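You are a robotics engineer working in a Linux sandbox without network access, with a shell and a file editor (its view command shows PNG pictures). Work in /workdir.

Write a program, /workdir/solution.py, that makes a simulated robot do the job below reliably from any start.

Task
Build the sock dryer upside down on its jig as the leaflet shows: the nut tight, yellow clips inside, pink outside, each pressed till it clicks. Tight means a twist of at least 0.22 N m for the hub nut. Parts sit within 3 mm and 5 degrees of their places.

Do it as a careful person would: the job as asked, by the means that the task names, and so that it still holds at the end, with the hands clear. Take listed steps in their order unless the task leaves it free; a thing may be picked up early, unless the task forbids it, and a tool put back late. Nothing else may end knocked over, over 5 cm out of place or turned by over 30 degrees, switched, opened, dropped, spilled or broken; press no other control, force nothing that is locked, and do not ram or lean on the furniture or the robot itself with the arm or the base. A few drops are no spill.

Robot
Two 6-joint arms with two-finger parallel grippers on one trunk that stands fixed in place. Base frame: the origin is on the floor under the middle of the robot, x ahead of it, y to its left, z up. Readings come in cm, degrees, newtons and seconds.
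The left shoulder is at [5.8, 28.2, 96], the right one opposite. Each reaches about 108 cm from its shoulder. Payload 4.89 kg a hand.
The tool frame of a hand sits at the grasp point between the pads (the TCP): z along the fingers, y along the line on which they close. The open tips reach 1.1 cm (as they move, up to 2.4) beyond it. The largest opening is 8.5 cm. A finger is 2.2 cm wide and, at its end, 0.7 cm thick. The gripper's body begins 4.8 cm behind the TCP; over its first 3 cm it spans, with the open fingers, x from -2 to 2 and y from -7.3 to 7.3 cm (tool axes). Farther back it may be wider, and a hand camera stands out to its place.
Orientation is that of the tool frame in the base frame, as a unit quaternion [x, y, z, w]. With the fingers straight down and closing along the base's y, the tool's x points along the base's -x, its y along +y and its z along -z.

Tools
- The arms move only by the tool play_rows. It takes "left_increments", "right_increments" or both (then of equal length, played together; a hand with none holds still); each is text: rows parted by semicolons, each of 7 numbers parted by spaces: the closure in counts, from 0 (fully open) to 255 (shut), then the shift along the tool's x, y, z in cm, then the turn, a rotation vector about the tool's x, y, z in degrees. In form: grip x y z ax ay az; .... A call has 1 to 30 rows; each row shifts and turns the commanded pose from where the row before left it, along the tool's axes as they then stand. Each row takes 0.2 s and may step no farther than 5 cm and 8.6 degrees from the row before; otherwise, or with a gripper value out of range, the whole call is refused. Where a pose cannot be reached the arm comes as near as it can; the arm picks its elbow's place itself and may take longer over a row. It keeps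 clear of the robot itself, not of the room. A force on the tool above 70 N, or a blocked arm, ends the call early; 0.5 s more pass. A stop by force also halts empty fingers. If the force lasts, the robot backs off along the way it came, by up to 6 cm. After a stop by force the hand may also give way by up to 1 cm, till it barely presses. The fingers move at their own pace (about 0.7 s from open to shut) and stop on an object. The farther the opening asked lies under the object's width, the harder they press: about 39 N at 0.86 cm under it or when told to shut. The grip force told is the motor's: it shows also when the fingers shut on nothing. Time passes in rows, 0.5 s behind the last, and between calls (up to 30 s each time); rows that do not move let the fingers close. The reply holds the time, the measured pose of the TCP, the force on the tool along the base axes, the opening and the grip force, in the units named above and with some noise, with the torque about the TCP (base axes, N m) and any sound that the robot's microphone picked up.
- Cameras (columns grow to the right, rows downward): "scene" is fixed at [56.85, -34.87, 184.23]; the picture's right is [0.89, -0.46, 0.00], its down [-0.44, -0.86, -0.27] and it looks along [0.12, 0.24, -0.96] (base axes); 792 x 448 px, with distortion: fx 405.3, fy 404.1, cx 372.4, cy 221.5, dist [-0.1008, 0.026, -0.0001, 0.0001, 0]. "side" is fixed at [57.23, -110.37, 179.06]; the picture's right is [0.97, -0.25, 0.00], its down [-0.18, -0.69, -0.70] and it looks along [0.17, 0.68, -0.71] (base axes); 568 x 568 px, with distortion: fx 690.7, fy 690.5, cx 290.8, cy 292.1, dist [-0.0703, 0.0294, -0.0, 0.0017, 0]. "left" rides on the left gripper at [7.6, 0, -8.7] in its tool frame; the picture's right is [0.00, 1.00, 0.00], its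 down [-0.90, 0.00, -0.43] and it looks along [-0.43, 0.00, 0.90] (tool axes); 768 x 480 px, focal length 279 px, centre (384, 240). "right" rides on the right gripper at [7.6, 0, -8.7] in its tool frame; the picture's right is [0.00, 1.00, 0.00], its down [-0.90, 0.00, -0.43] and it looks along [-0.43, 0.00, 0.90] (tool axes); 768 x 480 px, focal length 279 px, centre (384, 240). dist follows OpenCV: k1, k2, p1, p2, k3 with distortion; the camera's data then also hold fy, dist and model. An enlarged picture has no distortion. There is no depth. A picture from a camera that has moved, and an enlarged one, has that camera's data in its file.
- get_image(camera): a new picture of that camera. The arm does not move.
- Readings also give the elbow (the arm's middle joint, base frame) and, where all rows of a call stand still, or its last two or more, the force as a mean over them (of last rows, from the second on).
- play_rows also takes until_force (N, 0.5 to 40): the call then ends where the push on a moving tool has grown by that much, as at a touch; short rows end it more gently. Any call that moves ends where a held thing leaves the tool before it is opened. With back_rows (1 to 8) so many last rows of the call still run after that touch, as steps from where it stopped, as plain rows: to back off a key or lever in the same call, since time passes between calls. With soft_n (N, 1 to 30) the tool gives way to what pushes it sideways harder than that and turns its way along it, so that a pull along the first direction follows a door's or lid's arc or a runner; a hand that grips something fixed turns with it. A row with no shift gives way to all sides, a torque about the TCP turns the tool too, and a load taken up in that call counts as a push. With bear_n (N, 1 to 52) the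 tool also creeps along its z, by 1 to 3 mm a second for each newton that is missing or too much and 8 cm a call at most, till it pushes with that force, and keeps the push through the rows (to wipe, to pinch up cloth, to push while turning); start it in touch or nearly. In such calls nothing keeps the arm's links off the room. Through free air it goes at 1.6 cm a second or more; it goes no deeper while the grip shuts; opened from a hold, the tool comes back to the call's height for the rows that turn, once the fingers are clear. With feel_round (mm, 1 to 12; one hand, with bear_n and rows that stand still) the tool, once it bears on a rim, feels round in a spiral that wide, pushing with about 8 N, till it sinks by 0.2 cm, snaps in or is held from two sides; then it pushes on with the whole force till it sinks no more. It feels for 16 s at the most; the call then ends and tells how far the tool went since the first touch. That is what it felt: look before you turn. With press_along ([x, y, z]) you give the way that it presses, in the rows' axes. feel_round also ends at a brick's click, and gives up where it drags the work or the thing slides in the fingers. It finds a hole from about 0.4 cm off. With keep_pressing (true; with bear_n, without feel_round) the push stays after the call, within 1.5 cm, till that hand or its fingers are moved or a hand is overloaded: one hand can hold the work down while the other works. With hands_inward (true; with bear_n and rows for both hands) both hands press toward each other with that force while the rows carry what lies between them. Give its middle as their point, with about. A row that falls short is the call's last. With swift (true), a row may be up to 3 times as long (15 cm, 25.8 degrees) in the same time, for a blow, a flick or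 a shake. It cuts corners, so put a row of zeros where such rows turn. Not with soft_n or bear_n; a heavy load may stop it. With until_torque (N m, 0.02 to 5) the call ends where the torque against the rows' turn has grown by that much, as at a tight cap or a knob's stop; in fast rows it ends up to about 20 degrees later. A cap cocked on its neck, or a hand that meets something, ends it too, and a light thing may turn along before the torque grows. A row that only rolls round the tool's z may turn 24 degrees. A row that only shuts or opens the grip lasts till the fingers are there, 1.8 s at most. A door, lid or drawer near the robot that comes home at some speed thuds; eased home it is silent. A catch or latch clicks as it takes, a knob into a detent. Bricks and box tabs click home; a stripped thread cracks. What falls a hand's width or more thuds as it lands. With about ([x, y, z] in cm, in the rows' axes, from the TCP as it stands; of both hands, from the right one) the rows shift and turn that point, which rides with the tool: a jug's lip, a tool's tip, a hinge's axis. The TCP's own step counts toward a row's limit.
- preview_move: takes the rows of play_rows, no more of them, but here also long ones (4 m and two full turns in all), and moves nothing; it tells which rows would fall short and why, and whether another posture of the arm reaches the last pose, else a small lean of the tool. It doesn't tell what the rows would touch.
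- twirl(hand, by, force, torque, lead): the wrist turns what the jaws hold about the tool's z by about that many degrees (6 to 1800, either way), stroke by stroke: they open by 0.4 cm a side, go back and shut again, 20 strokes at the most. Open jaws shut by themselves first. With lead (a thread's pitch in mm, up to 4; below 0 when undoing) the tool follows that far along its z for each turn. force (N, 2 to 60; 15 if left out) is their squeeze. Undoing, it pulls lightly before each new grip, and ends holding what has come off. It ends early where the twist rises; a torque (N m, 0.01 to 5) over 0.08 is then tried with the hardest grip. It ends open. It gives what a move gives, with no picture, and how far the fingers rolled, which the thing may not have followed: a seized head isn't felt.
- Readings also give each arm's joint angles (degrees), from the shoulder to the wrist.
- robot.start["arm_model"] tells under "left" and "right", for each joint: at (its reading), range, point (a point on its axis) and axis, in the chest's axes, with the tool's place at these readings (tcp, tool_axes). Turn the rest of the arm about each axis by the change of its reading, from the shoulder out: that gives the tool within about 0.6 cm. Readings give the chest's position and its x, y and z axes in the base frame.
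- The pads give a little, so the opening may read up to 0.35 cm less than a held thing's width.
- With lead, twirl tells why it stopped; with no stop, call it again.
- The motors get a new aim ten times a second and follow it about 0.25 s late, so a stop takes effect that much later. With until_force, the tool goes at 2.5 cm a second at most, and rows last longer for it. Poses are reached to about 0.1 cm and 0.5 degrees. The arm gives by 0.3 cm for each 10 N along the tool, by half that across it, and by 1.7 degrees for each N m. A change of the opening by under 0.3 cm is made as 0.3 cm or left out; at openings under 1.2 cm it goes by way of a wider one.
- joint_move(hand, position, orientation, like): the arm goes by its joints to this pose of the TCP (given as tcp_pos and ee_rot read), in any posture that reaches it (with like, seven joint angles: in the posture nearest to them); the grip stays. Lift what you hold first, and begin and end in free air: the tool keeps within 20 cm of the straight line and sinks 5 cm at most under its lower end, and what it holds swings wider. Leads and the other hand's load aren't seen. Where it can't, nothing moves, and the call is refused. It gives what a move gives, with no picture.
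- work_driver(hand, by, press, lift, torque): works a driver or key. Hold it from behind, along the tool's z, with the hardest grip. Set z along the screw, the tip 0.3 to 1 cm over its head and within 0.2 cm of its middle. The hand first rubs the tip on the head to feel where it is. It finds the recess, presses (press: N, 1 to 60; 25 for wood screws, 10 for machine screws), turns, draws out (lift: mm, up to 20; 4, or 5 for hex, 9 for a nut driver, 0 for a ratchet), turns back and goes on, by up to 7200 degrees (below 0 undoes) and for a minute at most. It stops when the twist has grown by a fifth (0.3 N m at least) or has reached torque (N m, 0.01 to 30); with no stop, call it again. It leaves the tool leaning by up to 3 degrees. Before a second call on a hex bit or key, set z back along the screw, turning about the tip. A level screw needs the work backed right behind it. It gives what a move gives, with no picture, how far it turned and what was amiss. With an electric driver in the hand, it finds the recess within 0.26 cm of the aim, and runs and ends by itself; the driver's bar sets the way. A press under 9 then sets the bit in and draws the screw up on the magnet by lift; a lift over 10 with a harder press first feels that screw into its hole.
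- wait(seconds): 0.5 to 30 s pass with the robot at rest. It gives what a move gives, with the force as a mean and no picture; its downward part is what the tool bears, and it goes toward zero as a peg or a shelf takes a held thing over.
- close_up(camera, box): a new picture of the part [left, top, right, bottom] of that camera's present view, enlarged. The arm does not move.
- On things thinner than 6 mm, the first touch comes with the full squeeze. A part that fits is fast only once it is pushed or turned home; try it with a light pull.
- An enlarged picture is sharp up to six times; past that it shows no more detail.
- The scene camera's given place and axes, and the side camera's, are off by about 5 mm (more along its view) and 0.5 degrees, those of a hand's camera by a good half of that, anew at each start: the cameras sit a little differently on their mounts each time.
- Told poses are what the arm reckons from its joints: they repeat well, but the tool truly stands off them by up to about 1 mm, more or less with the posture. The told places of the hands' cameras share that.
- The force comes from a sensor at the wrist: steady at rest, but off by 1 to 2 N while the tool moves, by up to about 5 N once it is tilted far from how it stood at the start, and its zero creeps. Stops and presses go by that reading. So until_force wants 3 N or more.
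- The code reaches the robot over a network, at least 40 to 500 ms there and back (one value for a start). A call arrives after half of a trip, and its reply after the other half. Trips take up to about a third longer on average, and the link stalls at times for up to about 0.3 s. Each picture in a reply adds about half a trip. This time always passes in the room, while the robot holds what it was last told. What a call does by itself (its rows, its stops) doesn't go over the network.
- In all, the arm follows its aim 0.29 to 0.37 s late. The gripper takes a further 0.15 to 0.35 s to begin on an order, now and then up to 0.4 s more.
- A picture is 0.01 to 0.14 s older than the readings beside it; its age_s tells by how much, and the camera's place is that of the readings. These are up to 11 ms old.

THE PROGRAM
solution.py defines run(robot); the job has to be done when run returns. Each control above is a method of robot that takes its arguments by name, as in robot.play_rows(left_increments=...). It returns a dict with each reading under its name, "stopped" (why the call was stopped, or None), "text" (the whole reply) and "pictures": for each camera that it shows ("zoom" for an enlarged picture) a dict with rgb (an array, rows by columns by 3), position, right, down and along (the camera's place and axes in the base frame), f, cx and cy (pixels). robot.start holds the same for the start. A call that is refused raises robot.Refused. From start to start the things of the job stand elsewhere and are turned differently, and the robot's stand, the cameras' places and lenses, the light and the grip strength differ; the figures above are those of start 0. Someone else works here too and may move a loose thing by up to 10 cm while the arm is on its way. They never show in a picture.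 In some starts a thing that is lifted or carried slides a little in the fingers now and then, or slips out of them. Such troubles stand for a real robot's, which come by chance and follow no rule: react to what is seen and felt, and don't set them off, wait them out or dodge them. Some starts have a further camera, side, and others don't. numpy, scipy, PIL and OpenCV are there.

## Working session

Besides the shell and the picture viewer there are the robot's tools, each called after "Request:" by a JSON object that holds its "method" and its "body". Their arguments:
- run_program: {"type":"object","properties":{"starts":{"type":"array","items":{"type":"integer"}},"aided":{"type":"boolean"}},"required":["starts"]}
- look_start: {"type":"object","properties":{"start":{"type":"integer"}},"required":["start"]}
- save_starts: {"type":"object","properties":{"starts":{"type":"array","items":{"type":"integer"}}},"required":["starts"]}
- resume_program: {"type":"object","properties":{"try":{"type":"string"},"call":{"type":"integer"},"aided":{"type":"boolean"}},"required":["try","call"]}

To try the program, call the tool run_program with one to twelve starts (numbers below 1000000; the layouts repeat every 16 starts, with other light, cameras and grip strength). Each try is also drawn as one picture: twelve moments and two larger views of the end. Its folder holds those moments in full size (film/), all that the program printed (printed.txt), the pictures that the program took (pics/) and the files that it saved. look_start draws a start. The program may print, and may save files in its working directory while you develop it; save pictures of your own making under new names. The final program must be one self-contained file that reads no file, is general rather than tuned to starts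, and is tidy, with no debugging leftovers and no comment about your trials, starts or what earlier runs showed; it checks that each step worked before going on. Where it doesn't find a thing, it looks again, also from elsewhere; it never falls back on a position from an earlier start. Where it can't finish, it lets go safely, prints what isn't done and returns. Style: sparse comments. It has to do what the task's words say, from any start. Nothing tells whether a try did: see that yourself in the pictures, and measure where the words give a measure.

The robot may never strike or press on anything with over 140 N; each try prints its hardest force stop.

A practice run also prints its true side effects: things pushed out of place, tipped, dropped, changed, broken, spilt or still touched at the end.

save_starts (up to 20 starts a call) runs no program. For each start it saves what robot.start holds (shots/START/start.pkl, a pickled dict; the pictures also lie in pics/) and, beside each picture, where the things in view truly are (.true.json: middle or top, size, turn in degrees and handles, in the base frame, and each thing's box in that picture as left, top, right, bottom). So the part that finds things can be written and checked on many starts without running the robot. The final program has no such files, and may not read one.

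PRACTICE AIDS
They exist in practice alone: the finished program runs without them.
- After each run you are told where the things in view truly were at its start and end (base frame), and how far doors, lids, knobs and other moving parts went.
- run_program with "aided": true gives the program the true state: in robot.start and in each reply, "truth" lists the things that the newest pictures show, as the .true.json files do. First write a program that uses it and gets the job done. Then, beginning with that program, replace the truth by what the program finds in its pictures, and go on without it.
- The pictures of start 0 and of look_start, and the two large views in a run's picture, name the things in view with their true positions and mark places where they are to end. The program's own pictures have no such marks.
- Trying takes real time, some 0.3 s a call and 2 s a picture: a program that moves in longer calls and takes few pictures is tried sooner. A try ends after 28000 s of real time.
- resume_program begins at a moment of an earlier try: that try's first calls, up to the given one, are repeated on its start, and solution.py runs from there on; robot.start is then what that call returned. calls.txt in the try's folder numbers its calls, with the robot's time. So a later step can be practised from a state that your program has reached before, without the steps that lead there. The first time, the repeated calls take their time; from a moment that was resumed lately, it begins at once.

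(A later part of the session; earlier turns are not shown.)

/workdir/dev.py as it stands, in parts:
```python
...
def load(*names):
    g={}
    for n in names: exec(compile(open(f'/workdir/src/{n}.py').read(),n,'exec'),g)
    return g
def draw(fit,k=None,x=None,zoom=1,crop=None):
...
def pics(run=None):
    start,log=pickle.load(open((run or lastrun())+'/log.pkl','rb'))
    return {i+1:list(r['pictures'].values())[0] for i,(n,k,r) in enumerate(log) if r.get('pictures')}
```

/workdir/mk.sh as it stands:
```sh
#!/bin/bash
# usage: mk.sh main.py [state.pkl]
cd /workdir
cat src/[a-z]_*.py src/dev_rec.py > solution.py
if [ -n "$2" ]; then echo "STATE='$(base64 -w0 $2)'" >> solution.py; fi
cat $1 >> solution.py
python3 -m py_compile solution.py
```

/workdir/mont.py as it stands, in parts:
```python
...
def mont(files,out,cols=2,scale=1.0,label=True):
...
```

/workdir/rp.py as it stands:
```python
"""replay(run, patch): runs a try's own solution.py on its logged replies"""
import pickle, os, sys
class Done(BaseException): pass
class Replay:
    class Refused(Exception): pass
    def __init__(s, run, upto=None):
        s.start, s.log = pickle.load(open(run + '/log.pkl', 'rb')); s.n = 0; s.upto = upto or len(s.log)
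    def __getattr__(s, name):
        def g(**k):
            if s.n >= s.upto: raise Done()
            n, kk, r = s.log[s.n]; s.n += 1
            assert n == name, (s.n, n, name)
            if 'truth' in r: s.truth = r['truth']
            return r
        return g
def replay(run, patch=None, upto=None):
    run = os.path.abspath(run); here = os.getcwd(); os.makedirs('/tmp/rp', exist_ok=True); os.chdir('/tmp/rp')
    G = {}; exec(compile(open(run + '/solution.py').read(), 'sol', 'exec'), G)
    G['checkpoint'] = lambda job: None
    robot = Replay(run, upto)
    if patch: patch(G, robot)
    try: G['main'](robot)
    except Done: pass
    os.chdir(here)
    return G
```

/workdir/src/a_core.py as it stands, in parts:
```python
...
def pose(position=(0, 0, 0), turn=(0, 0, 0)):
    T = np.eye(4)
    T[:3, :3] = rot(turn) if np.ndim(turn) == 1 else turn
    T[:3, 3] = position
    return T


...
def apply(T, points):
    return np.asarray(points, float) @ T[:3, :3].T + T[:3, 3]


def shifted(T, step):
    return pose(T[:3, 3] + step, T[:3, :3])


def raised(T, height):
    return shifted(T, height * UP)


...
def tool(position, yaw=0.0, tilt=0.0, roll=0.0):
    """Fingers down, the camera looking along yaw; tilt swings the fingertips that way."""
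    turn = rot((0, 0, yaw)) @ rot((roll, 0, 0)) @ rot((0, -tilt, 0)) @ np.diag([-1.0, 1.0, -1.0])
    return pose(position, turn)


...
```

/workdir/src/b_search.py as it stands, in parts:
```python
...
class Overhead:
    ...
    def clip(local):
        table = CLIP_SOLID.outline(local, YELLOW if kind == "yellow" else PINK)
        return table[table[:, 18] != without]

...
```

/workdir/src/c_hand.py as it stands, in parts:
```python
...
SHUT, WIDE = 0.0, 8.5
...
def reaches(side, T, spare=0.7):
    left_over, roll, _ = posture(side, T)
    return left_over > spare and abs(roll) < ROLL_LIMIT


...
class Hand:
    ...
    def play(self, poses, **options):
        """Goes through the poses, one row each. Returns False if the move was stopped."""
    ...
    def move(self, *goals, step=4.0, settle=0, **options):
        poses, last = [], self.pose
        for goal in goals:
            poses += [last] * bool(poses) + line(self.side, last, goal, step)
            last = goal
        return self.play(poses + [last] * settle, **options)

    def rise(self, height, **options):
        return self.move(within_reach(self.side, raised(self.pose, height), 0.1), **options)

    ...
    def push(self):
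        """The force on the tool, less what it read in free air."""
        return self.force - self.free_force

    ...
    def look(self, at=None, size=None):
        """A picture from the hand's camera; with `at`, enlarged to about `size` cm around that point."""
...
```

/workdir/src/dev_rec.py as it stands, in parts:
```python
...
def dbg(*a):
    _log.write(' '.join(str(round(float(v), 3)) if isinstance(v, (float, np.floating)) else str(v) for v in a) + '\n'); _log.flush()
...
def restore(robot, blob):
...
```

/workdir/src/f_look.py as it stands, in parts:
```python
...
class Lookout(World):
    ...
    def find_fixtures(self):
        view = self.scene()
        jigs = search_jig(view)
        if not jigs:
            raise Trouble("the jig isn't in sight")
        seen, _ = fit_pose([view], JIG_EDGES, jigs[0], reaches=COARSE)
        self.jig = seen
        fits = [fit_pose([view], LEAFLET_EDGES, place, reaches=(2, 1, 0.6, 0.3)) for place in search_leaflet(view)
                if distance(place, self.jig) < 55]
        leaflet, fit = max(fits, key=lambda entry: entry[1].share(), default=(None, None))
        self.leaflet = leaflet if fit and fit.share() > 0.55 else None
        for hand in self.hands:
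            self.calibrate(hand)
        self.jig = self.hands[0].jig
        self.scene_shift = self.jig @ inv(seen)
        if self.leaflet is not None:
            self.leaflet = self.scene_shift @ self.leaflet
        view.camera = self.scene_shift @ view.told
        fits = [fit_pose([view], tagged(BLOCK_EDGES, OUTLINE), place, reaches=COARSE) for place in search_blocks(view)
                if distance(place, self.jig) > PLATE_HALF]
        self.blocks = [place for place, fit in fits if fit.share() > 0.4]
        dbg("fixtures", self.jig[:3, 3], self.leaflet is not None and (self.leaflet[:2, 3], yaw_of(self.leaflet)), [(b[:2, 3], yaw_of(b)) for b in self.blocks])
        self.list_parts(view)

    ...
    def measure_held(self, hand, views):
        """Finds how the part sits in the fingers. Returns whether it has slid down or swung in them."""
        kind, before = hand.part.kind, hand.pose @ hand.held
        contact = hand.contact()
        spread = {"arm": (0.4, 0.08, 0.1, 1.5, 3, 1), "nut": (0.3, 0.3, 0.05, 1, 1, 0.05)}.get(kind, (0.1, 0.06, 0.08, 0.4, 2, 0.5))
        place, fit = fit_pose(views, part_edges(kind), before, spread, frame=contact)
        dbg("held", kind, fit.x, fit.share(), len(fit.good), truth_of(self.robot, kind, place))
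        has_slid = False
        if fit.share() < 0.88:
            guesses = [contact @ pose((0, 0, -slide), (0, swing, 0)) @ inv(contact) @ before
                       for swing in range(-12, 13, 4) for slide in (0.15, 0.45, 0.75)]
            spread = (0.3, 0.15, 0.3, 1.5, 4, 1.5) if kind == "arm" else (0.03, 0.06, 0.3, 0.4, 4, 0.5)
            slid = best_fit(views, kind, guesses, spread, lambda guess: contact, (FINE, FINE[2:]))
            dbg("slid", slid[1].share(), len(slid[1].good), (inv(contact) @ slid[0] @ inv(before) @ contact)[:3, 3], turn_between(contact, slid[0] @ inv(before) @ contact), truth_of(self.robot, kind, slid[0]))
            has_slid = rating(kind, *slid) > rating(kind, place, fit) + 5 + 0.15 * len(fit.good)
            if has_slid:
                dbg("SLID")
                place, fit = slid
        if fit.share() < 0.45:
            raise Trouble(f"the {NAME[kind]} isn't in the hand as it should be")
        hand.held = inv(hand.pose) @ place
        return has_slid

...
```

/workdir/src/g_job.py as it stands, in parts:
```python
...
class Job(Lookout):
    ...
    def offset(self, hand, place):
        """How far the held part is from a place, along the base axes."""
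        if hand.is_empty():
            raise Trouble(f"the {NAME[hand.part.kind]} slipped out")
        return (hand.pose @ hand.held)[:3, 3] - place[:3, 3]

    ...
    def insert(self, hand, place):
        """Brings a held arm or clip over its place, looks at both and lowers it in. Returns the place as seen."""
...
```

```bash
cd /workdir; sed -n '738,775p' runs/030_start47/log.txt | cut -c1-185; sed -n '1002,1035p' runs/030_start47/log.txt | cut -c1-160 | grep -v "play_"
```

```text
plan pink 1.214 right (array([0. , 0. , 5.8]), array([-0.985,  0.   , -0.174]), array([ 0.174,  0.   , -0.985]), array([ 83.284, -18.899,  75.997]), -90)
   #488 play_ r t 996.0 [90.66, -35.51, 85.04] F [0.1, -0.2, 0.8] M [0.02, 0.01, 0.01] w 2.77 0.0  
   #489 close_up right
measure pink [-0.21  -0.158  0.009 -0.035  0.062 -0.178] 0.989 93 T:est-true [5.55 5.41 0.01] yaw 0.0 tilt 0.1/0
   #490 play_ r t 997.0 [90.68, -35.5, 84.72] F [0.1, -0.2, 1.1] M [0.0, 0.0, 0.02] w 2.77 0.0  
   #491 play_ r t 999.4 [90.54, -35.6, 80.37] F [-0.1, -0.6, 1.0] M [0.06, -0.01, -0.01] w 2.77 0.2 {'until_force': 5} 
   #492 close_up right
measure pink [ 0.022 -0.018  0.011 -0.223  0.032  0.071] 0.989 94 T:est-true [5.58 5.39 0.02] yaw 0.1 tilt 0.3/0
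   #493 play_ r t 1001.2 [90.54, -35.6, 80.37] F [-0.2, -0.6, 0.9] M [0.05, -0.02, 0.01] w 1.19 35.9  
   #494 play_ r t 1002.3 [90.55, -35.64, 81.91] F [0.1, 0.1, 0.5] M [-0.06, -0.01, 0.01] w 1.19 35.3  
   #495 play_ r t 1008.0 [83.31, -18.85, 83.71] F [0.6, 0.4, 1.0] M [-0.02, 0.1, -0.04] w 1.19 36.5  
   #496 get_image right
   #497 close_up right
held pink [ 0.016 -0.065  0.038 -0.093 -0.528  0.076] 0.958 48 T:est-true [-12.87  -7.63   1.99] yaw -59.7 tilt 0.8/0
base [ 0.032  0.077  0.003 -0.    -0.001  0.348] [0.96, 0.0, 1.0] 108
   #498 play_ r t 1009.3 [83.51, -18.8, 83.21] F [0.3, 0.6, 1.5] M [-0.05, 0.04, -0.01] w 1.19 35.9  
   #499 play_ r t 1010.4 [83.54, -18.92, 83.0] F [0.4, 0.7, 1.6] M [-0.06, 0.07, -0.02] w 1.19 36.1  
off [0.024 0.007 1.284]
   #500 play_ r t 1011.9 [83.52, -18.88, 82.73] F [0.4, 0.9, 1.9] M [0.01, 0.09, -0.01] w 1.19 35.6 {'until_force': 6} ["stopped in row 5 (right hand): the force on the tool changed by 
off [0.004 0.063 1.014]
   #501 play_ r t 1015.6 [83.52, -18.95, 82.75] F [0.3, 2.5, 2.4] M [0.11, 0.14, -0.02] w 1.19 35.3 {'bear_n': 4, 'press_along': [0.166, 0.001, 0.986]} 
stir 0.07 [ 0.046 -0.031  1.034]
   #502 play_ r t 1019.2 [83.45, -18.9, 82.65] F [1.5, 3.1, 3.9] M [0.07, 0.08, -0.04] w 1.19 35.7 {'bear_n': 4, 'press_along': [0.171, -0.006, 0.985]} 
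stir 0.13 [-0.033  0.059  0.934]
   #503 play_ r t 1022.9 [83.53, -18.88, 82.66] F [1.2, 3.9, 3.8] M [0.11, -0.01, -0.01] w 1.19 35.4 {'bear_n': 4, 'press_along': [0.164, -0.005, 0.987]} 
stir 0.2 [0.014 0.047 0.944]
   #504 play_ r t 1026.6 [83.5, -18.88, 82.65] F [1.5, 4.1, 4.1] M [0.19, 0.0, -0.02] w 1.19 35.7 {'bear_n': 4, 'press_along': [0.169, 0.001, 0.986]} 
stir 0.3 [-0.016  0.063  0.934]
   #505 play_ r t 1027.5 [83.48, -19.06, 83.57] F [0.7, 0.7, 0.5] M [-0.1, 0.12, -0.02] w 1.19 35.8  
   #506 play_ r t 1028.6 [83.37, -18.84, 83.66] F [0.7, 0.5, 0.7] M [-0.05, 0.08, -0.02] w 1.19 35.7  
   #507 get_image right
   #508 close_up right
held pink [-0.016 -0.002  0.02   0.073 -0.15   0.046] 0.938 48 T:est-true [-12.81  -7.65   1.98] yaw -59.7 tilt 0.2/0
base [ 0.065  0.     0.004  0.    -0.003 -0.377] [0.95, 0.0, 1.0] 95
   #509 play_ r t 1029.9 [83.31, -18.94, 83.26] F [0.6, 0.6, 1.5] M [-0.07, 0.1, -0.04] w 1.19 35.7  
   #510 play_ r t 1031.0 [83.22, -18.98, 82.95] F [0.4, 0.6, 1.2] M [-0.07, 0.09, -0.02] w 1.19 35.7  
off [-0.031  0.044  1.252]
   #511 play_ r t 1032.5 [83.24, -18.85, 82.67] F [1.1, 3.5, 1.9] M [-0.01, 0.09, -0.01] w 1.19 36.2 {'until_force': 6} ["stopped in row 5 (right hand): the force on the tool changed by
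   #653 get_image scene
plan pink 1.924 right (array([0. , 0. , 5.8]), array([ 0.985, -0.   , -0.174]), array([-0.174,  0.   , -0.985]), array([ 82.821, -18.997,  76.025]), -90)
   #655 close_up right
measure pink [-0.037 -0.034  0.009 -0.114 -0.815 -2.414] 0.923 104 T:est-true [-1.64 15.95 -0.47] yaw 89.9 tilt 1.1/0
   #661 get_image right
   #662 close_up right
held pink [-0.031 -0.07  -0.008 -0.171 -0.427  0.043] 0.896 48 T:est-true [-13.25  -7.61   2.07] yaw -62.1 tilt 0.2/0
base [-0.077 -0.005  0.001  0.    -0.001 -0.531] [1.0, 0.78, 0.18] 80
off [0.027 0.017 1.222]
off [0.025 0.009 0.212]
pressed [-3.2 -0.3 25.9] 0.13 heard: snap
checkpoint 672
plan pink 2.244 right (array([0. , 0. , 5.8]), array([ 0.985, -0.   , -0.174]), array([-0.174,  0.   , -0.985]), array([ 70.412, -11.62 ,  75.997]), -150)
   #674 close_up right
measure pink [-0.292 -0.188  0.013  0.503  0.174 -1.248] 0.98 100 T:est-true [-0.11 -0.14  0.01] yaw -1.0 tilt 0.5/0
```

```bash
cd /workdir; cat > /tmp/e.py <<'E'
import sys; sys.path.insert(0,'/workdir')
from rp import replay
from dev import *; from mont import mont
run=sys.argv[1]; want=[int(a) for a in sys.argv[2].split(',')]; ims=[]
def patch(G,robot):
    fp=G['fit_pose']
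    def f(views,edges,guess,*a,**k):
        r=fp(views,edges,guess,*a,**k)
        if robot.n in want:
            im=draw(r[1],zoom=1)
            print(robot.n,sys._getframe(1).f_code.co_name,r[0][:3,3].round(3),G['apply'](r[0],(12.5,0,1.4)).round(3),r[1].sigma.round(3))
            if sys._getframe(1).f_code.co_name!='best_fit': ims.append(im[-1])
        return r
    G['fit_pose']=f
replay(run,patch,max(want))
mont(ims,'/tmp/m.png',2,0.9)
E
python3 /tmp/e.py runs/030_start47 497,662 | grep -v "^Trouble\|best_fit"
```

```text
497 measure_held [ 83.225 -19.071  77.992] [ 83.281 -31.552  79.556] [0.053 0.014 0.046 0.253 0.399 0.444]
497 measure_hole [83.274 -6.43  75.601] [ 83.437 -18.929  77.   ] [0.019 0.016 0.02  0.05  0.05  0.086]
662 measure_held [ 82.848 -19.007  78.068] [ 82.404 -31.502  79.443] [0.05  0.014 0.046 0.262 0.388 0.442]
662 measure_hole [83.233 -6.426 75.623] [ 82.703 -18.915  77.026] [0.016 0.104 0.02  0.05  0.05  0.46 ]
```

View /tmp/m.png

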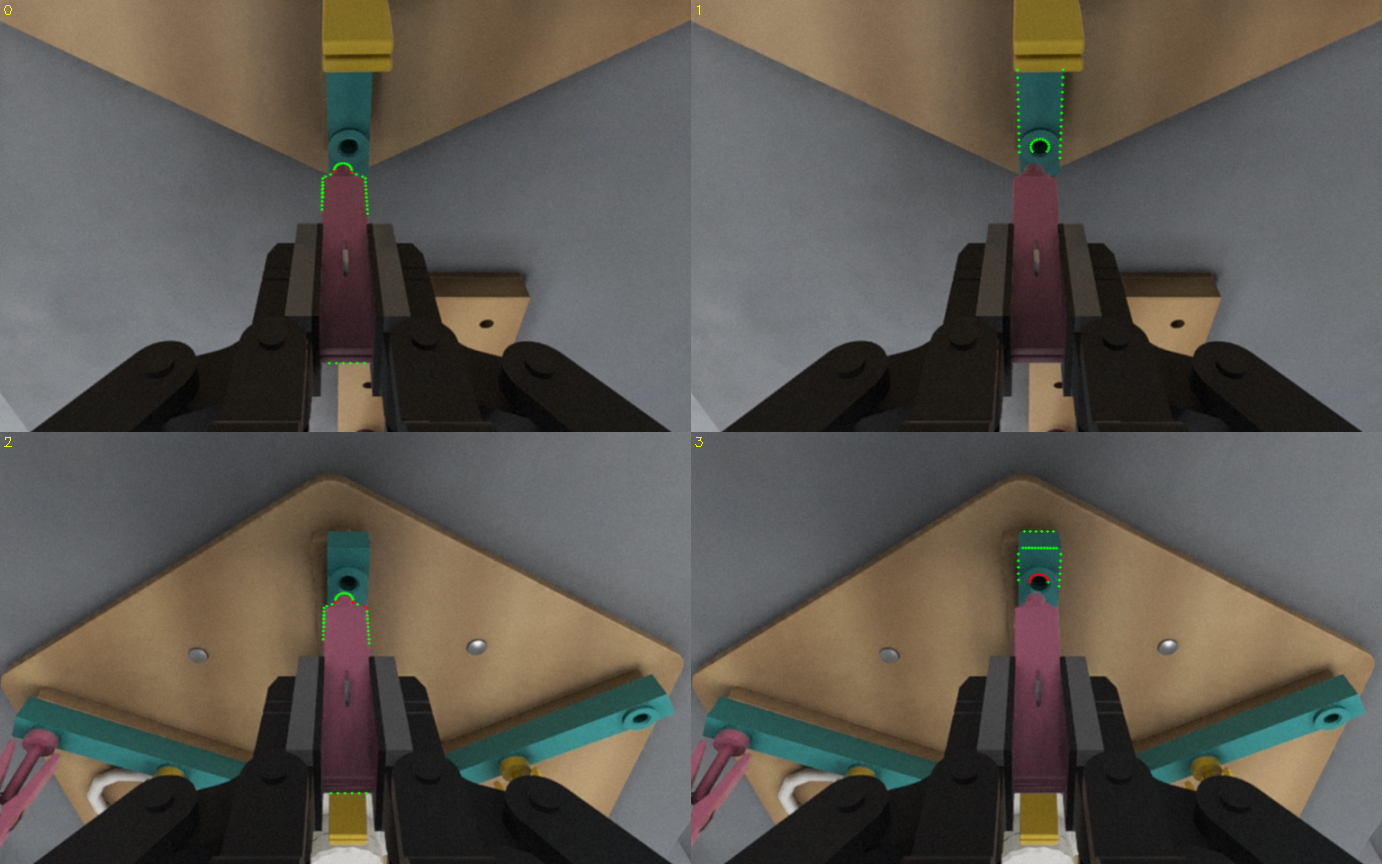

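```bash
cd /workdir; ls runs/030_start47/state_4[6-9]*; cat > t6.py <<'E'
def main(robot):
    job=restore(robot,STATE)
    L,R=job.hands
    R.opening=SHUT
    at=np.array([83.45,-18.9,77.0])
    R.look(at,5)
    T=tool((0,0,0),-35,62)
    T=shifted(T,at-apply(T,(3.4,0,14)))
    dbg(reaches('left',T),T[:3,3])
    L.move(raised(T,12),T,settle=2)
    L.look(at,5); L.look(at,14)
    mid=R.pose
    for d in ((0,0.3,0),(0,-0.3,0),(0.3,0,0),(-0.3,0,0),(0,0,0)):
        R.play([shifted(mid,np.array(d)*k/3) for k in (1,2,3,3)],bear_n=4,press_along=(-R.pose[2,:3]).round(3).tolist())
        R.look(at,5); L.look(at,5)
E
./mk.sh t6.py runs/030_start47/state_487.pkl
```

```text
runs/030_start47/state_467.pkl
runs/030_start47/state_487.pkl
```

Request:
{"method": "resume_program", "body": {"try": "030_start47", "call": 500, "aided": true}}

```text
start 47: the program ran to its end; ended at 1026 s after 20 calls; force stops 0; side effects: dryer pink4 is still touched; picture: runs/031_start47/film.png
truly, at the start (base frame, cm): dryer arm middle [70.2, 8.7, 74.7], turned -131.0 degrees; dryer arm middle [70.4, -30.0, 74.7], turned -71.0 degrees; dryer arm middle [73.7, 35.4, 74.7], turned 13.0 degrees; dryer arm middle [100.7, -27.2, 74.7], turned 89.0 degrees; dryer arm middle [77.0, 24.2, 74.7], turned -85.0 degrees; dryer arm middle [71.6, -47.0, 74.7], turned 21.0 degrees; hub nut middle [84.1, 45.5, 75.2], turned -4.0 degrees; yellow sock clip middle [85.0, 33.0, 78.0], turned -90.0 degrees; yellow sock clip middle [85.0, 27.5, 78.0], turned -90.0 degrees; yellow sock clip middle [85.0, 22.0, 78.0], turned -90.0 degrees; yellow sock clip middle [90.6, 33.0, 78.0], turned -90.0 degrees; yellow sock clip middle [90.6, 27.5, 78.0], turned -90.0 degrees; yellow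 sock clip middle [90.6, 22.0, 78.0], turned -90.0 degrees; pink sock clip middle [85.0, -30.0, 78.0], turned -90.0 degrees; pink sock clip middle [85.0, -35.5, 78.0], turned -90.0 degrees; pink sock clip middle [85.0, -41.0, 78.0], turned -90.0 degrees
truly, at the end (base frame, cm): dryer arm middle [75.6, 0.2, 76.3], turned 151.0 degrees; dryer arm middle [75.8, -8.6, 76.3], turned -149.0 degrees; dryer arm middle [90.9, 0.3, 76.3], turned 31.0 degrees; dryer arm middle [83.2, 4.7, 76.3], turned 91.0 degrees; dryer arm middle [91.0, -8.4, 76.3], turned -29.0 degrees; dryer arm middle [83.4, -12.9, 76.3], turned -90.0 degrees; hub nut middle [83.3, -4.1, 78.0], turned 78.0 degrees; yellow sock clip middle [75.4, 0.4, 79.4], turned -29.0 degrees; yellow sock clip middle [83.2, 5.0, 79.4], turned -89.0 degrees; yellow sock clip middle [91.3, -8.6, 79.4], turned 151.0 degrees; yellow sock clip middle [75.5, -8.8, 79.4], turned 31.0 degrees; yellow sock clip middle [83.4, -13.3, 79.4], turned 90.0 degrees; yellow sock clip middle [91.2, 0.5, 79.4], turned -149.0 degrees; pink sock clip middle [96.1, -11.3, 79.4], turned 150.0 degrees; pink sock clip middle [83.1, 10.6, 79.4], turned -90.0 degrees; pink sock clip middle [85.0, -41.0, 78.0], turned -90.0 degrees
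```

```bash
cd /workdir; grep "play_ r" runs/031_start47/log.txt | cut -c1-140; python3 - <<'E'
import sys; sys.path.insert(0,'/workdir')
from dev import *; from mont import mont
P=pics('runs/031_start47'); print(list(P))
ks=list(P)[1:]
mont([np.clip(np.ascontiguousarray(P[n]['rgb'][...,::-1])[:,144:624]*1.4,0,255).astype('u1') for n in ks[:9]],'/tmp/m.png',3,0.8)
E
```

```text
   #6 play_ r t 1018.9 [83.52, -18.68, 82.55] F [0.4, -0.3, 1.7] M [-0.05, 0.05, -0.02] w 1.19 35.8 {'bear_n': 4, 'press_along': [0.169, 0.0
   #9 play_ r t 1020.5 [83.54, -18.89, 82.44] F [0.5, 4.5, 2.9] M [0.16, 0.09, -0.02] w 1.19 35.8 {'bear_n': 4, 'press_along': [0.171, 0.0, 
   #12 play_ r t 1022.2 [83.83, -18.83, 82.32] F [-0.3, 7.0, 3.4] M [0.21, 0.13, -0.02] w 1.19 35.9 {'bear_n': 4, 'press_along': [0.154, -0.
   #15 play_ r t 1023.9 [83.28, -18.87, 82.32] F [1.7, 9.6, 3.8] M [0.43, 0.05, -0.02] w 1.19 36.3 {'bear_n': 4, 'press_along': [0.167, 0.00
   #18 play_ r t 1025.6 [83.44, -18.84, 82.33] F [-0.6, 9.9, 3.8] M [0.43, 0.1, -0.02] w 1.19 35.5 {'bear_n': 4, 'press_along': [0.164, 0.00
[1, 2, 4, 5, 7, 8, 10, 11, 13, 14, 16, 17, 19, 20]
```

View /tmp/m.png

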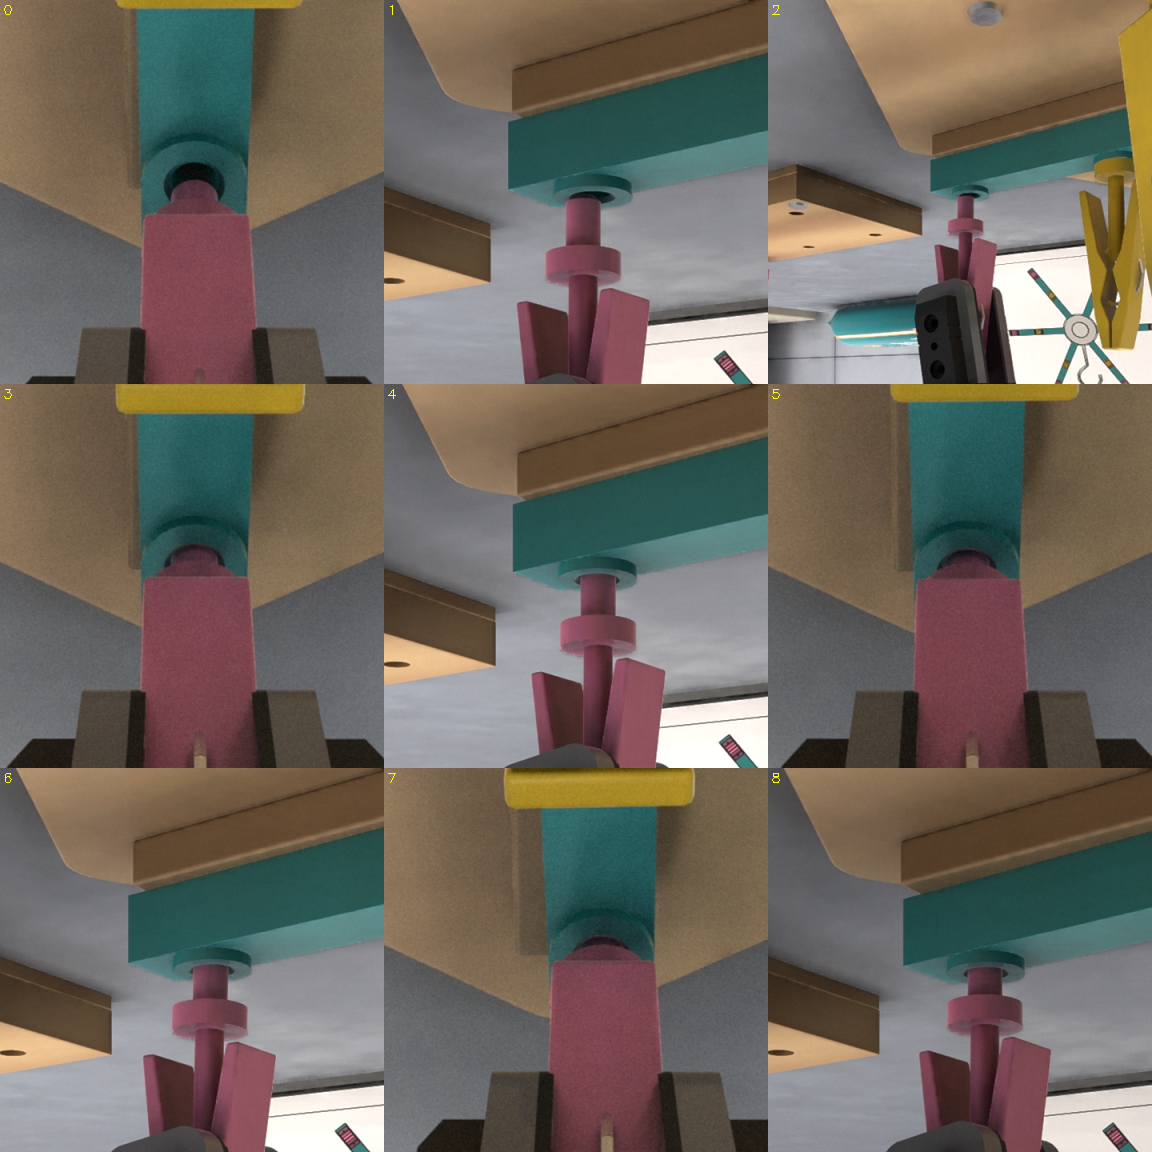

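```bash
cd /workdir; cat > /tmp/f.py <<'E'
import sys; sys.path.insert(0,'/workdir')
from rp import replay
import numpy as np, io, contextlib, pickle
rows=[]
def patch(G,robot):
    li=G['Job'].lower_into
    def f(self,hand,seat,rim):
        n0=robot.n; r=li(self,hand,seat,rim)
        if hand.part.kind!='arm':
            x=hand.pose[:3,0]*(1,1,0); x/=np.linalg.norm(x); y=np.cross((0,0,-1),x)
            o=self.offset(hand,seat); p=hand.push(); eq=o[:2]+p[:2]/G['STIFFNESS'][:2]
            first=np.array(robot.log[n0+2][2][hand.side+'_wrist_force'])-hand.free_force
            tilt=np.degrees(np.arcsin(hand.pose[2,0]))
            rows.append((hand.side[0],hand.part.kind[0],robot.n-n0-3,tilt,eq@x[:2],eq@y[:2],o[2],first@x,first@y,first[2]))
        return r
    G['Job'].lower_into=f
with contextlib.redirect_stdout(io.StringIO()): replay(sys.argv[1],patch)
pickle.dump(rows,open('/tmp/ins_'+sys.argv[1].split('/')[-1]+'.pkl','wb'))
E
ls -d runs/026* runs/027* runs/030* | xargs -P2 -n1 python3 /tmp/f.py; python3 - <<'E'
import pickle,glob,numpy as np
np.set_printoptions(suppress=True,linewidth=160,precision=2)
al=[]
for f in sorted(glob.glob('/tmp/ins_*.pkl')):
    r=pickle.load(open(f,'rb')); al+=r
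    out=[]
    for s in 'lr':
        a=np.array([x[2:] for x in r if x[0]==s and x[6]<0.45])
        if len(a): out.append(f"{s} n{len(a)} stirs {int((a[:,0]>0).sum())} x {a[:,2].mean():.2f}±{a[:,2].std():.2f} y {a[:,3].mean():.2f}±{a[:,3].std():.2f}")
    print(f[9:-4],' | '.join(out))
for x in al:
    if x[2]>0: print(x[:3],np.array(x[3:]))
E
```

```text
026_start0 l n7 stirs 4 x 0.01±0.05 y -0.01±0.04 | r n6 stirs 6 x -0.01±0.03 y -0.01±0.09
026_start3 l n6 stirs 4 x 0.02±0.05 y -0.00±0.06 | r n6 stirs 6 x -0.00±0.05 y 0.01±0.03
026_start5 l n6 stirs 1 x 0.00±0.04 y -0.01±0.04 | r n7 stirs 7 x 0.01±0.03 y -0.02±0.05
026_start6 l n6 stirs 4 x -0.04±0.09 y 0.00±0.03 | r n6 stirs 4 x -0.00±0.04 y -0.00±0.03
027_start10 l n6 stirs 4 x 0.02±0.02 y 0.02±0.04 | r n6 stirs 5 x 0.01±0.06 y -0.02±0.03
027_start6 l n6 stirs 5 x -0.00±0.10 y 0.01±0.06 | r n5 stirs 3 x 0.00±0.03 y -0.00±0.07
027_start7 l n6 stirs 2 x -0.01±0.06 y 0.04±0.07 | r n6 stirs 3 x -0.02±0.03 y -0.00±0.03
027_start8 l n6 stirs 3 x -0.03±0.05 y -0.01±0.05 | r n6 stirs 3 x -0.01±0.03 y 0.04±0.05
030_start43 l n6 stirs 2 x -0.03±0.02 y -0.01±0.03 | r n6 stirs 5 x -0.01±0.04 y -0.01±0.06
030_start44 l n6 stirs 4 x -0.07±0.08 y 0.01±0.04 | r n6 stirs 5 x 0.04±0.05 y 0.02±0.07
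030_start45 l n6 stirs 3 x 0.01±0.05 y 0.00±0.05 | r n6 stirs 6 x 0.04±0.04 y -0.01±0.04
030_start46 l n6 stirs 1 x -0.00±0.03 y -0.03±0.01 | r n6 stirs 4 x 0.01±0.06 y 0.01±0.03
030_start47 l n6 stirs 2 x -0.03±0.04 y 0.00±0.05 | r n6 stirs 4 x -0.00±0.04 y -0.01±0.04
('l', 'y', 1) [-10.66  -0.01  -0.02   0.07  -0.08   0.53   0.7 ]
('l', 'y', 1) [-10.3    0.04   0.03   0.1    0.    -0.2   -0.5 ]
('l', 'y', 1) [-10.38   0.05  -0.08   0.1   -0.01   0.4   -0.1 ]
('l', 'y', 4) [-10.44   0.01   0.07   0.93   0.84   0.74   0.9 ]
('l', 'y', 4) [-9.96  0.01  0.03  0.89  0.06 -0.31  0.5 ]
('l', 'y', 1) [-9.71  0.07 -0.03  0.3   0.29  0.29  0.2 ]
('r', 'p', 1) [-10.19  -0.04  -0.12   0.17  -0.14   0.03   0.  ]
('r', 'p', 2) [-9.83 -0.03 -0.01  0.13  0.01  0.22  0.4 ]
('r', 'p', 2) [-9.9  -0.04  0.1   0.14  0.3  -0.2   0.4 ]
('r', 'p', 2) [-9.82  0.04 -0.14  0.13  0.4   0.11  0.9 ]
('r', 'p', 2) [-9.84 -0.03  0.06  0.14  0.17  0.1   0.3 ]
('r', 'p', 2) [-10.44   0.02   0.03   0.17   0.     0.     0.  ]
('l', 'y', 1) [-19.77   0.02  -0.07   0.11  -0.22  -0.01   0.6 ]
('l', 'y', 1) [-10.14   0.03  -0.05   0.1   -0.1    0.3    0.4 ]
('l', 'y', 1) [-19.62   0.05   0.01   0.15   0.2   -0.3    0.1 ]
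('l', 'y', 2) [-9.94  0.1   0.1   0.16  0.12  0.19  0.2 ]
('r', 'p', 1) [-23.67  -0.07  -0.02   0.18  -0.05  -0.72   2.1 ]
('r', 'p', 1) [-13.89   0.03   0.07   0.1    0.58   0.01  -0.4 ]
('r', 'p', 1) [-10.38  -0.05  -0.02   0.09  -0.2   -1.     0.7 ]
('r', 'p', 1) [-13.65   0.01  -0.01   0.13  -0.3    0.7    0.  ]
('r', 'p', 2) [-9.91  0.08 -0.    0.18  0.22 -0.01  0.3 ]
('r', 'p', 1) [-10.16  -0.03   0.04   0.14   0.13   0.18   0.4 ]
('l', 'y', 1) [-29.74   0.02  -0.01   0.19   1.     0.2    0.3 ]
('r', 'p', 1) [-18.68   0.07  -0.09   0.18  -0.06  -0.5   -0.5 ]
('r', 'p', 1) [-10.1    0.02   0.04   0.15   0.09  -0.05   0.5 ]
('r', 'p', 2) [54.4  -0.01  0.02  0.11  0.5   0.35  0.1 ]
('r', 'p', 1) [-10.22  -0.01  -0.02   0.15   0.2   -0.1   -0.3 ]
('r', 'p', 2) [-9.9   0.02  0.02  0.16  0.6  -0.01  1.  ]
('r', 'p', 1) [-9.65 -0.01 -0.07  0.18 -0.46  0.18  0.9 ]
('r', 'p', 1) [-9.57 -0.02 -0.01  0.19 -0.33 -0.39 -0.8 ]
('l', 'y', 1) [-10.54  -0.04  -0.01   0.15   1.67  -0.71   1.3 ]
('l', 'y', 4) [-7.87 -0.2   0.03  0.4  -0.1  -0.2   2.4 ]
('l', 'y', 1) [-10.47   0.    -0.03   0.12   0.2   -0.4   -0.2 ]
('l', 'y', 2) [-9.66  0.11  0.05  0.17  1.6  -0.58 -0.4 ]
('r', 'p', 1) [-9.49 -0.06  0.03  0.21  0.62 -0.13  1.  ]
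('r', 'p', 1) [-18.53  -0.02   0.02   0.2   -0.38  -0.55   0.7 ]
('r', 'p', 1) [-9.57  0.06 -0.04  0.16  0.7   0.12  0.8 ]
('r', 'p', 2) [-9.91  0.   -0.02  0.14 -0.53  0.08  1.2 ]
('l', 'y', 1) [-29.21  -0.01  -0.05   0.15   0.28  -0.3    0.1 ]
('l', 'y', 1) [-9.57  0.04  0.01  0.11 -0.2   0.2   0.  ]
('l', 'y', 2) [-28.74   0.02   0.04   0.15  -0.    -0.1    0.6 ]
('l', 'y', 2) [-9.83  0.05  0.1   0.14  0.91 -0.16 -0.1 ]
('r', 'p', 1) [-18.45   0.    -0.01   0.22  -0.2    0.34   0.1 ]
('r', 'p', 2) [-9.16  0.04 -0.02  0.14 -0.2   0.1   0.4 ]
('r', 'p', 2) [-9.98 -0.05 -0.05  0.24  0.1   0.4   0.  ]
('r', 'p', 2) [-9.55 -0.03  0.05  0.16 -0.22 -0.01  0.2 ]
('r', 'p', 2) [-9.78  0.12 -0.02  0.14  0.14  0.03 -0.1 ]
('l', 'y', 2) [-7.65 -0.18 -0.03 -0.22 -0.76 -0.09  1.2 ]
('l', 'y', 1) [-10.29   0.     0.     0.09  -0.01   0.58  -0.6 ]
('l', 'y', 2) [-10.64   0.     0.07   0.1    0.1    0.1    0.7 ]
('l', 'y', 1) [-9.94  0.03 -0.05  0.08 -0.18  0.09  0.3 ]
('l', 'y', 2) [-10.06   0.14   0.11   0.12   0.67   0.06   0.2 ]
('r', 'p', 1) [-9.88 -0.04  0.07  0.18 -0.12 -0.62  0.8 ]
('r', 'p', 1) [-9.5   0.01 -0.05  0.21  0.59  0.22  0.9 ]
('r', 'p', 2) [-9.97  0.05 -0.11  0.2   0.1  -0.1   0.3 ]
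('l', 'y', 1) [-9.85 -0.04  0.    0.14 -1.23 -0.47  0.6 ]
('l', 'y', 1) [-10.49  -0.11   0.18   0.03  -3.21   1.03   0.1 ]
('r', 'p', 1) [-9.98 -0.06  0.02  0.18  0.47  0.42  0.1 ]
('r', 'p', 1) [-9.65 -0.03  0.01  0.14 -0.81  0.69 -0.8 ]
('r', 'p', 1) [-9.57 -0.01  0.02  0.2  -1.4  -0.03 -0.5 ]
('l', 'y', 2) [-20.86  -0.1    0.06   0.09  -0.4   -0.3    0.1 ]
('l', 'y', 1) [-9.58 -0.05  0.03  0.23  0.36  0.02  0.7 ]
('l', 'y', 1) [-9.68  0.03 -0.09  0.1  -0.09 -0.05  0.7 ]
('r', 'p', 1) [-9.9   0.03  0.1   0.12  0.6   0.41  0.7 ]
('r', 'p', 1) [-9.76 -0.02  0.1   0.14 -0.01 -0.22  0.3 ]
('r', 'p', 1) [-10.21   0.03   0.     0.14   2.48  -0.29   0.5 ]
('l', 'y', 1) [-9.09 -0.02  0.03 -0.16  0.1   0.4   0.8 ]
('l', 'y', 1) [-10.22  -0.01  -0.02   0.13   0.66   0.26   0.4 ]
('r', 'p', 1) [-9.69 -0.02 -0.02  0.2  -0.74  0.31 -0.6 ]
('r', 'p', 1) [-14.91  -0.    -0.1    0.22  -0.13   0.62  -0.4 ]
('r', 'p', 2) [-10.06   0.01   0.04   0.24  -0.21  -0.8    1.4 ]
('r', 'p', 1) [-9.73 -0.06 -0.04  0.21  0.2   0.   -0.4 ]
('r', 'p', 3) [-9.05  0.05  0.09  0.2  -0.56  0.37 -0.3 ]
('l', 'y', 3) [-11.37  -0.16   0.02   0.04  -0.29   0.29   1.1 ]
('l', 'y', 1) [-10.31  -0.05   0.     0.12   0.49   0.71   0.8 ]
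('l', 'y', 2) [-10.47  -0.18  -0.01   0.1   -0.84   0.14   0.7 ]
('l', 'y', 1) [-10.33  -0.05   0.08   0.13  -0.66   0.54   0.6 ]
('r', 'p', 1) [-18.78  -0.    -0.12   0.2    0.6   -0.23   0.5 ]
('r', 'p', 1) [-9.66  0.11  0.03  0.27 -0.09  0.05  1.2 ]
('r', 'p', 2) [-9.9   0.01  0.1   0.17  1.6   0.28  0.4 ]
('r', 'p', 1) [-9.66  0.08  0.01  0.19  0.   -0.2   0.7 ]
('r', 'p', 1) [-9.73  0.06  0.08  0.15  0.36  0.03  1.3 ]
('l', 'y', 2) [-10.55   0.09  -0.05   0.07   1.1    0.41  -0.4 ]
('l', 'y', 1) [-9.33 -0.05 -0.04 -0.03 -0.01  0.7  -0.7 ]
('l', 'y', 1) [-10.47   0.05  -0.02   0.11  -0.07  -0.27   0.1 ]
('r', 'p', 1) [-15.24   0.05   0.02   0.19  -0.29   0.52   0.9 ]
('r', 'p', 2) [-9.86 -0.03  0.    0.2  -0.09  0.05  0.4 ]
('r', 'p', 3) [-9.98  0.07  0.01  0.2  -0.4  -0.2   0.8 ]
('r', 'p', 1) [-9.74 -0.   -0.09  0.2  -0.7   0.    0.7 ]
('r', 'p', 1) [-9.41  0.08 -0.02  0.17  0.32  0.16 -0.4 ]
('r', 'p', 2) [-9.6   0.06 -0.01  0.25  1.25  0.03  0.4 ]
('l', 'y', 1) [-9.97  0.05 -0.02  0.17  0.16 -0.48 -0.4 ]
('r', 'p', 1) [-9.74 -0.04  0.03  0.16 -0.17  0.71 -1.5 ]
('r', 'p', 1) [-9.9   0.04  0.02  0.18  2.1  -0.8   0.2 ]
('r', 'p', 1) [-9.68 -0.06  0.03  0.14 -0.42  0.47 -0.1 ]
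('r', 'p', 4) [-9.99  0.12  0.05  0.17  1.17  0.77  0.7 ]
('l', 'y', 1) [-20.69   0.04   0.01   0.14   0.42  -0.34  -0.4 ]
('l', 'y', 1) [-10.22  -0.06   0.02   0.14  -0.7    0.1    0.7 ]
('r', 'p', 4) [-14.18   0.01   0.07   0.22   0.25   0.43   0.1 ]
('r', 'p', 1) [-15.27   0.02  -0.06   0.14   0.5    0.1   -0.7 ]
('r', 'p', 4) [-9.57  0.13  0.01  0.93  0.2   0.    0.3 ]
('r', 'p', 4) [-9.82  0.06 -0.    1.04  2.89  0.72  0.7 ]
('r', 'p', 4) [-9.57  0.11  0.02  0.96  0.6  -0.    0.7 ]
('r', 'p', 4) [-10.15   0.14   0.02   1.02  -0.1    0.     0.7 ]
('r', 'p', 4) [-9.9   0.12 -0.03  1.05  0.2   0.1   1.1 ]
('r', 'p', 4) [-10.06   0.04   0.02   1.11  -0.4    0.     0.  ]
('r', 'p', 4) [-9.98 -0.26 -0.04  1.13  0.6   0.1   1.6 ]
('r', 'p', 4) [-9.41  0.08  0.01  1.07 -0.41 -0.19  0.3 ]
('r', 'p', 4) [-9.73 -0.18 -0.03  1.13  0.8  -0.12  0.  ]
('r', 'p', 1) [-9.52 -0.09 -0.04  0.23 -0.33  0.15 -0.5 ]
('r', 'p', 1) [-9.46  0.04  0.    0.17  0.95  0.27  0.7 ]
```

```bash
cd /workdir; cat > t6.py <<'E'
def main(robot):
    job=restore(robot,STATE)
    L,R=job.hands
    R.opening=SHUT
    mid=R.pose.copy(); 
    for d in ((0,0),(0,-0.1),(0.2,0.2),(0,0.42),(-0.2,0.2),(0.2,0.05),(0,0.2)):
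        R.rise(1.3,settle=1)
        R.move(shifted(mid,(*d,0.5)),settle=1); R.move(shifted(mid,(*d,0.25)),settle=1)
        R.move(shifted(mid,(*d,-1.3)),step=0.2,until_force=6)
        dbg('TRY',d,R.pose[:3,3])
        R.play([R.pose]*2,bear_n=6,feel_round=4,press_along=(-R.pose[2,:3]).round(3).tolist())
        dbg('  ->',R.pose[:3,3],R.force,[l for l in R.text.split('\n') if 'fel' in l or 'heard' in l])
        tr=robot.truth['things'] if isinstance(robot.truth,dict) else robot.truth
        R.look(); tr=robot.truth['things'] if isinstance(robot.truth,dict) else robot.truth
        dbg('  arm',[t['centre'] for t in tr if 'arm' in t['name'] and t['centre'][1]<-12])
        if 'snap' in R.heard: break
E
./mk.sh t6.py runs/030_start47/state_487.pkl
```

```text
(no output)
```

Request:
{"method": "resume_program", "body": {"try": "030_start47", "call": 500, "aided": true}}

```text
start 47: the program ran to its end; ended at 1020 s after 7 calls; force stops 0; side effects: dryer pink4 is still touched; picture: runs/032_start47/film.png
truly, at the start (base frame, cm): dryer arm middle [70.2, 8.7, 74.7], turned -131.0 degrees; dryer arm middle [70.4, -30.0, 74.7], turned -71.0 degrees; dryer arm middle [73.7, 35.4, 74.7], turned 13.0 degrees; dryer arm middle [100.7, -27.2, 74.7], turned 89.0 degrees; dryer arm middle [77.0, 24.2, 74.7], turned -85.0 degrees; dryer arm middle [71.6, -47.0, 74.7], turned 21.0 degrees; hub nut middle [84.1, 45.5, 75.2], turned -4.0 degrees; yellow sock clip middle [85.0, 33.0, 78.0], turned -90.0 degrees; yellow sock clip middle [85.0, 27.5, 78.0], turned -90.0 degrees; yellow sock clip middle [85.0, 22.0, 78.0], turned -90.0 degrees; yellow sock clip middle [90.6, 33.0, 78.0], turned -90.0 degrees; yellow sock clip middle [90.6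, 27.5, 78.0], turned -90.0 degrees; yellow sock clip middle [90.6, 22.0, 78.0], turned -90.0 degrees; pink sock clip middle [85.0, -30.0, 78.0], turned -90.0 degrees; pink sock clip middle [85.0, -35.5, 78.0], turned -90.0 degrees; pink sock clip middle [85.0, -41.0, 78.0], turned -90.0 degrees
truly, at the end (base frame, cm): dryer arm middle [75.6, 0.2, 76.3], turned 151.0 degrees; dryer arm middle [75.8, -8.6, 76.3], turned -149.0 degrees; dryer arm middle [90.9, 0.3, 76.3], turned 30.0 degrees; dryer arm middle [83.2, 4.7, 76.3], turned 91.0 degrees; dryer arm middle [91.0, -8.4, 76.3], turned -29.0 degrees; dryer arm middle [83.4, -12.9, 76.3], turned -89.0 degrees; hub nut middle [83.3, -4.1, 78.0], turned 78.0 degrees; yellow sock clip middle [75.4, 0.4, 79.4], turned -29.0 degrees; yellow sock clip middle [83.2, 5.0, 79.4], turned -89.0 degrees; yellow sock clip middle [91.2, -8.6, 79.4], turned 151.0 degrees; yellow sock clip middle [75.5, -8.7, 79.4], turned 31.0 degrees; yellow sock clip middle [83.4, -13.2, 79.4], turned 91.0 degrees; yellow sock clip middle [91.2, 0.5, 79.4], turned -149.0 degrees; pink sock clip middle [96.1, -11.4, 79.4], turned 150.0 degrees; pink sock clip middle [83.1, 10.6, 79.4], turned -90.0 degrees; pink sock clip middle [85.0, -41.0, 78.0], turned -90.0 degrees
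```

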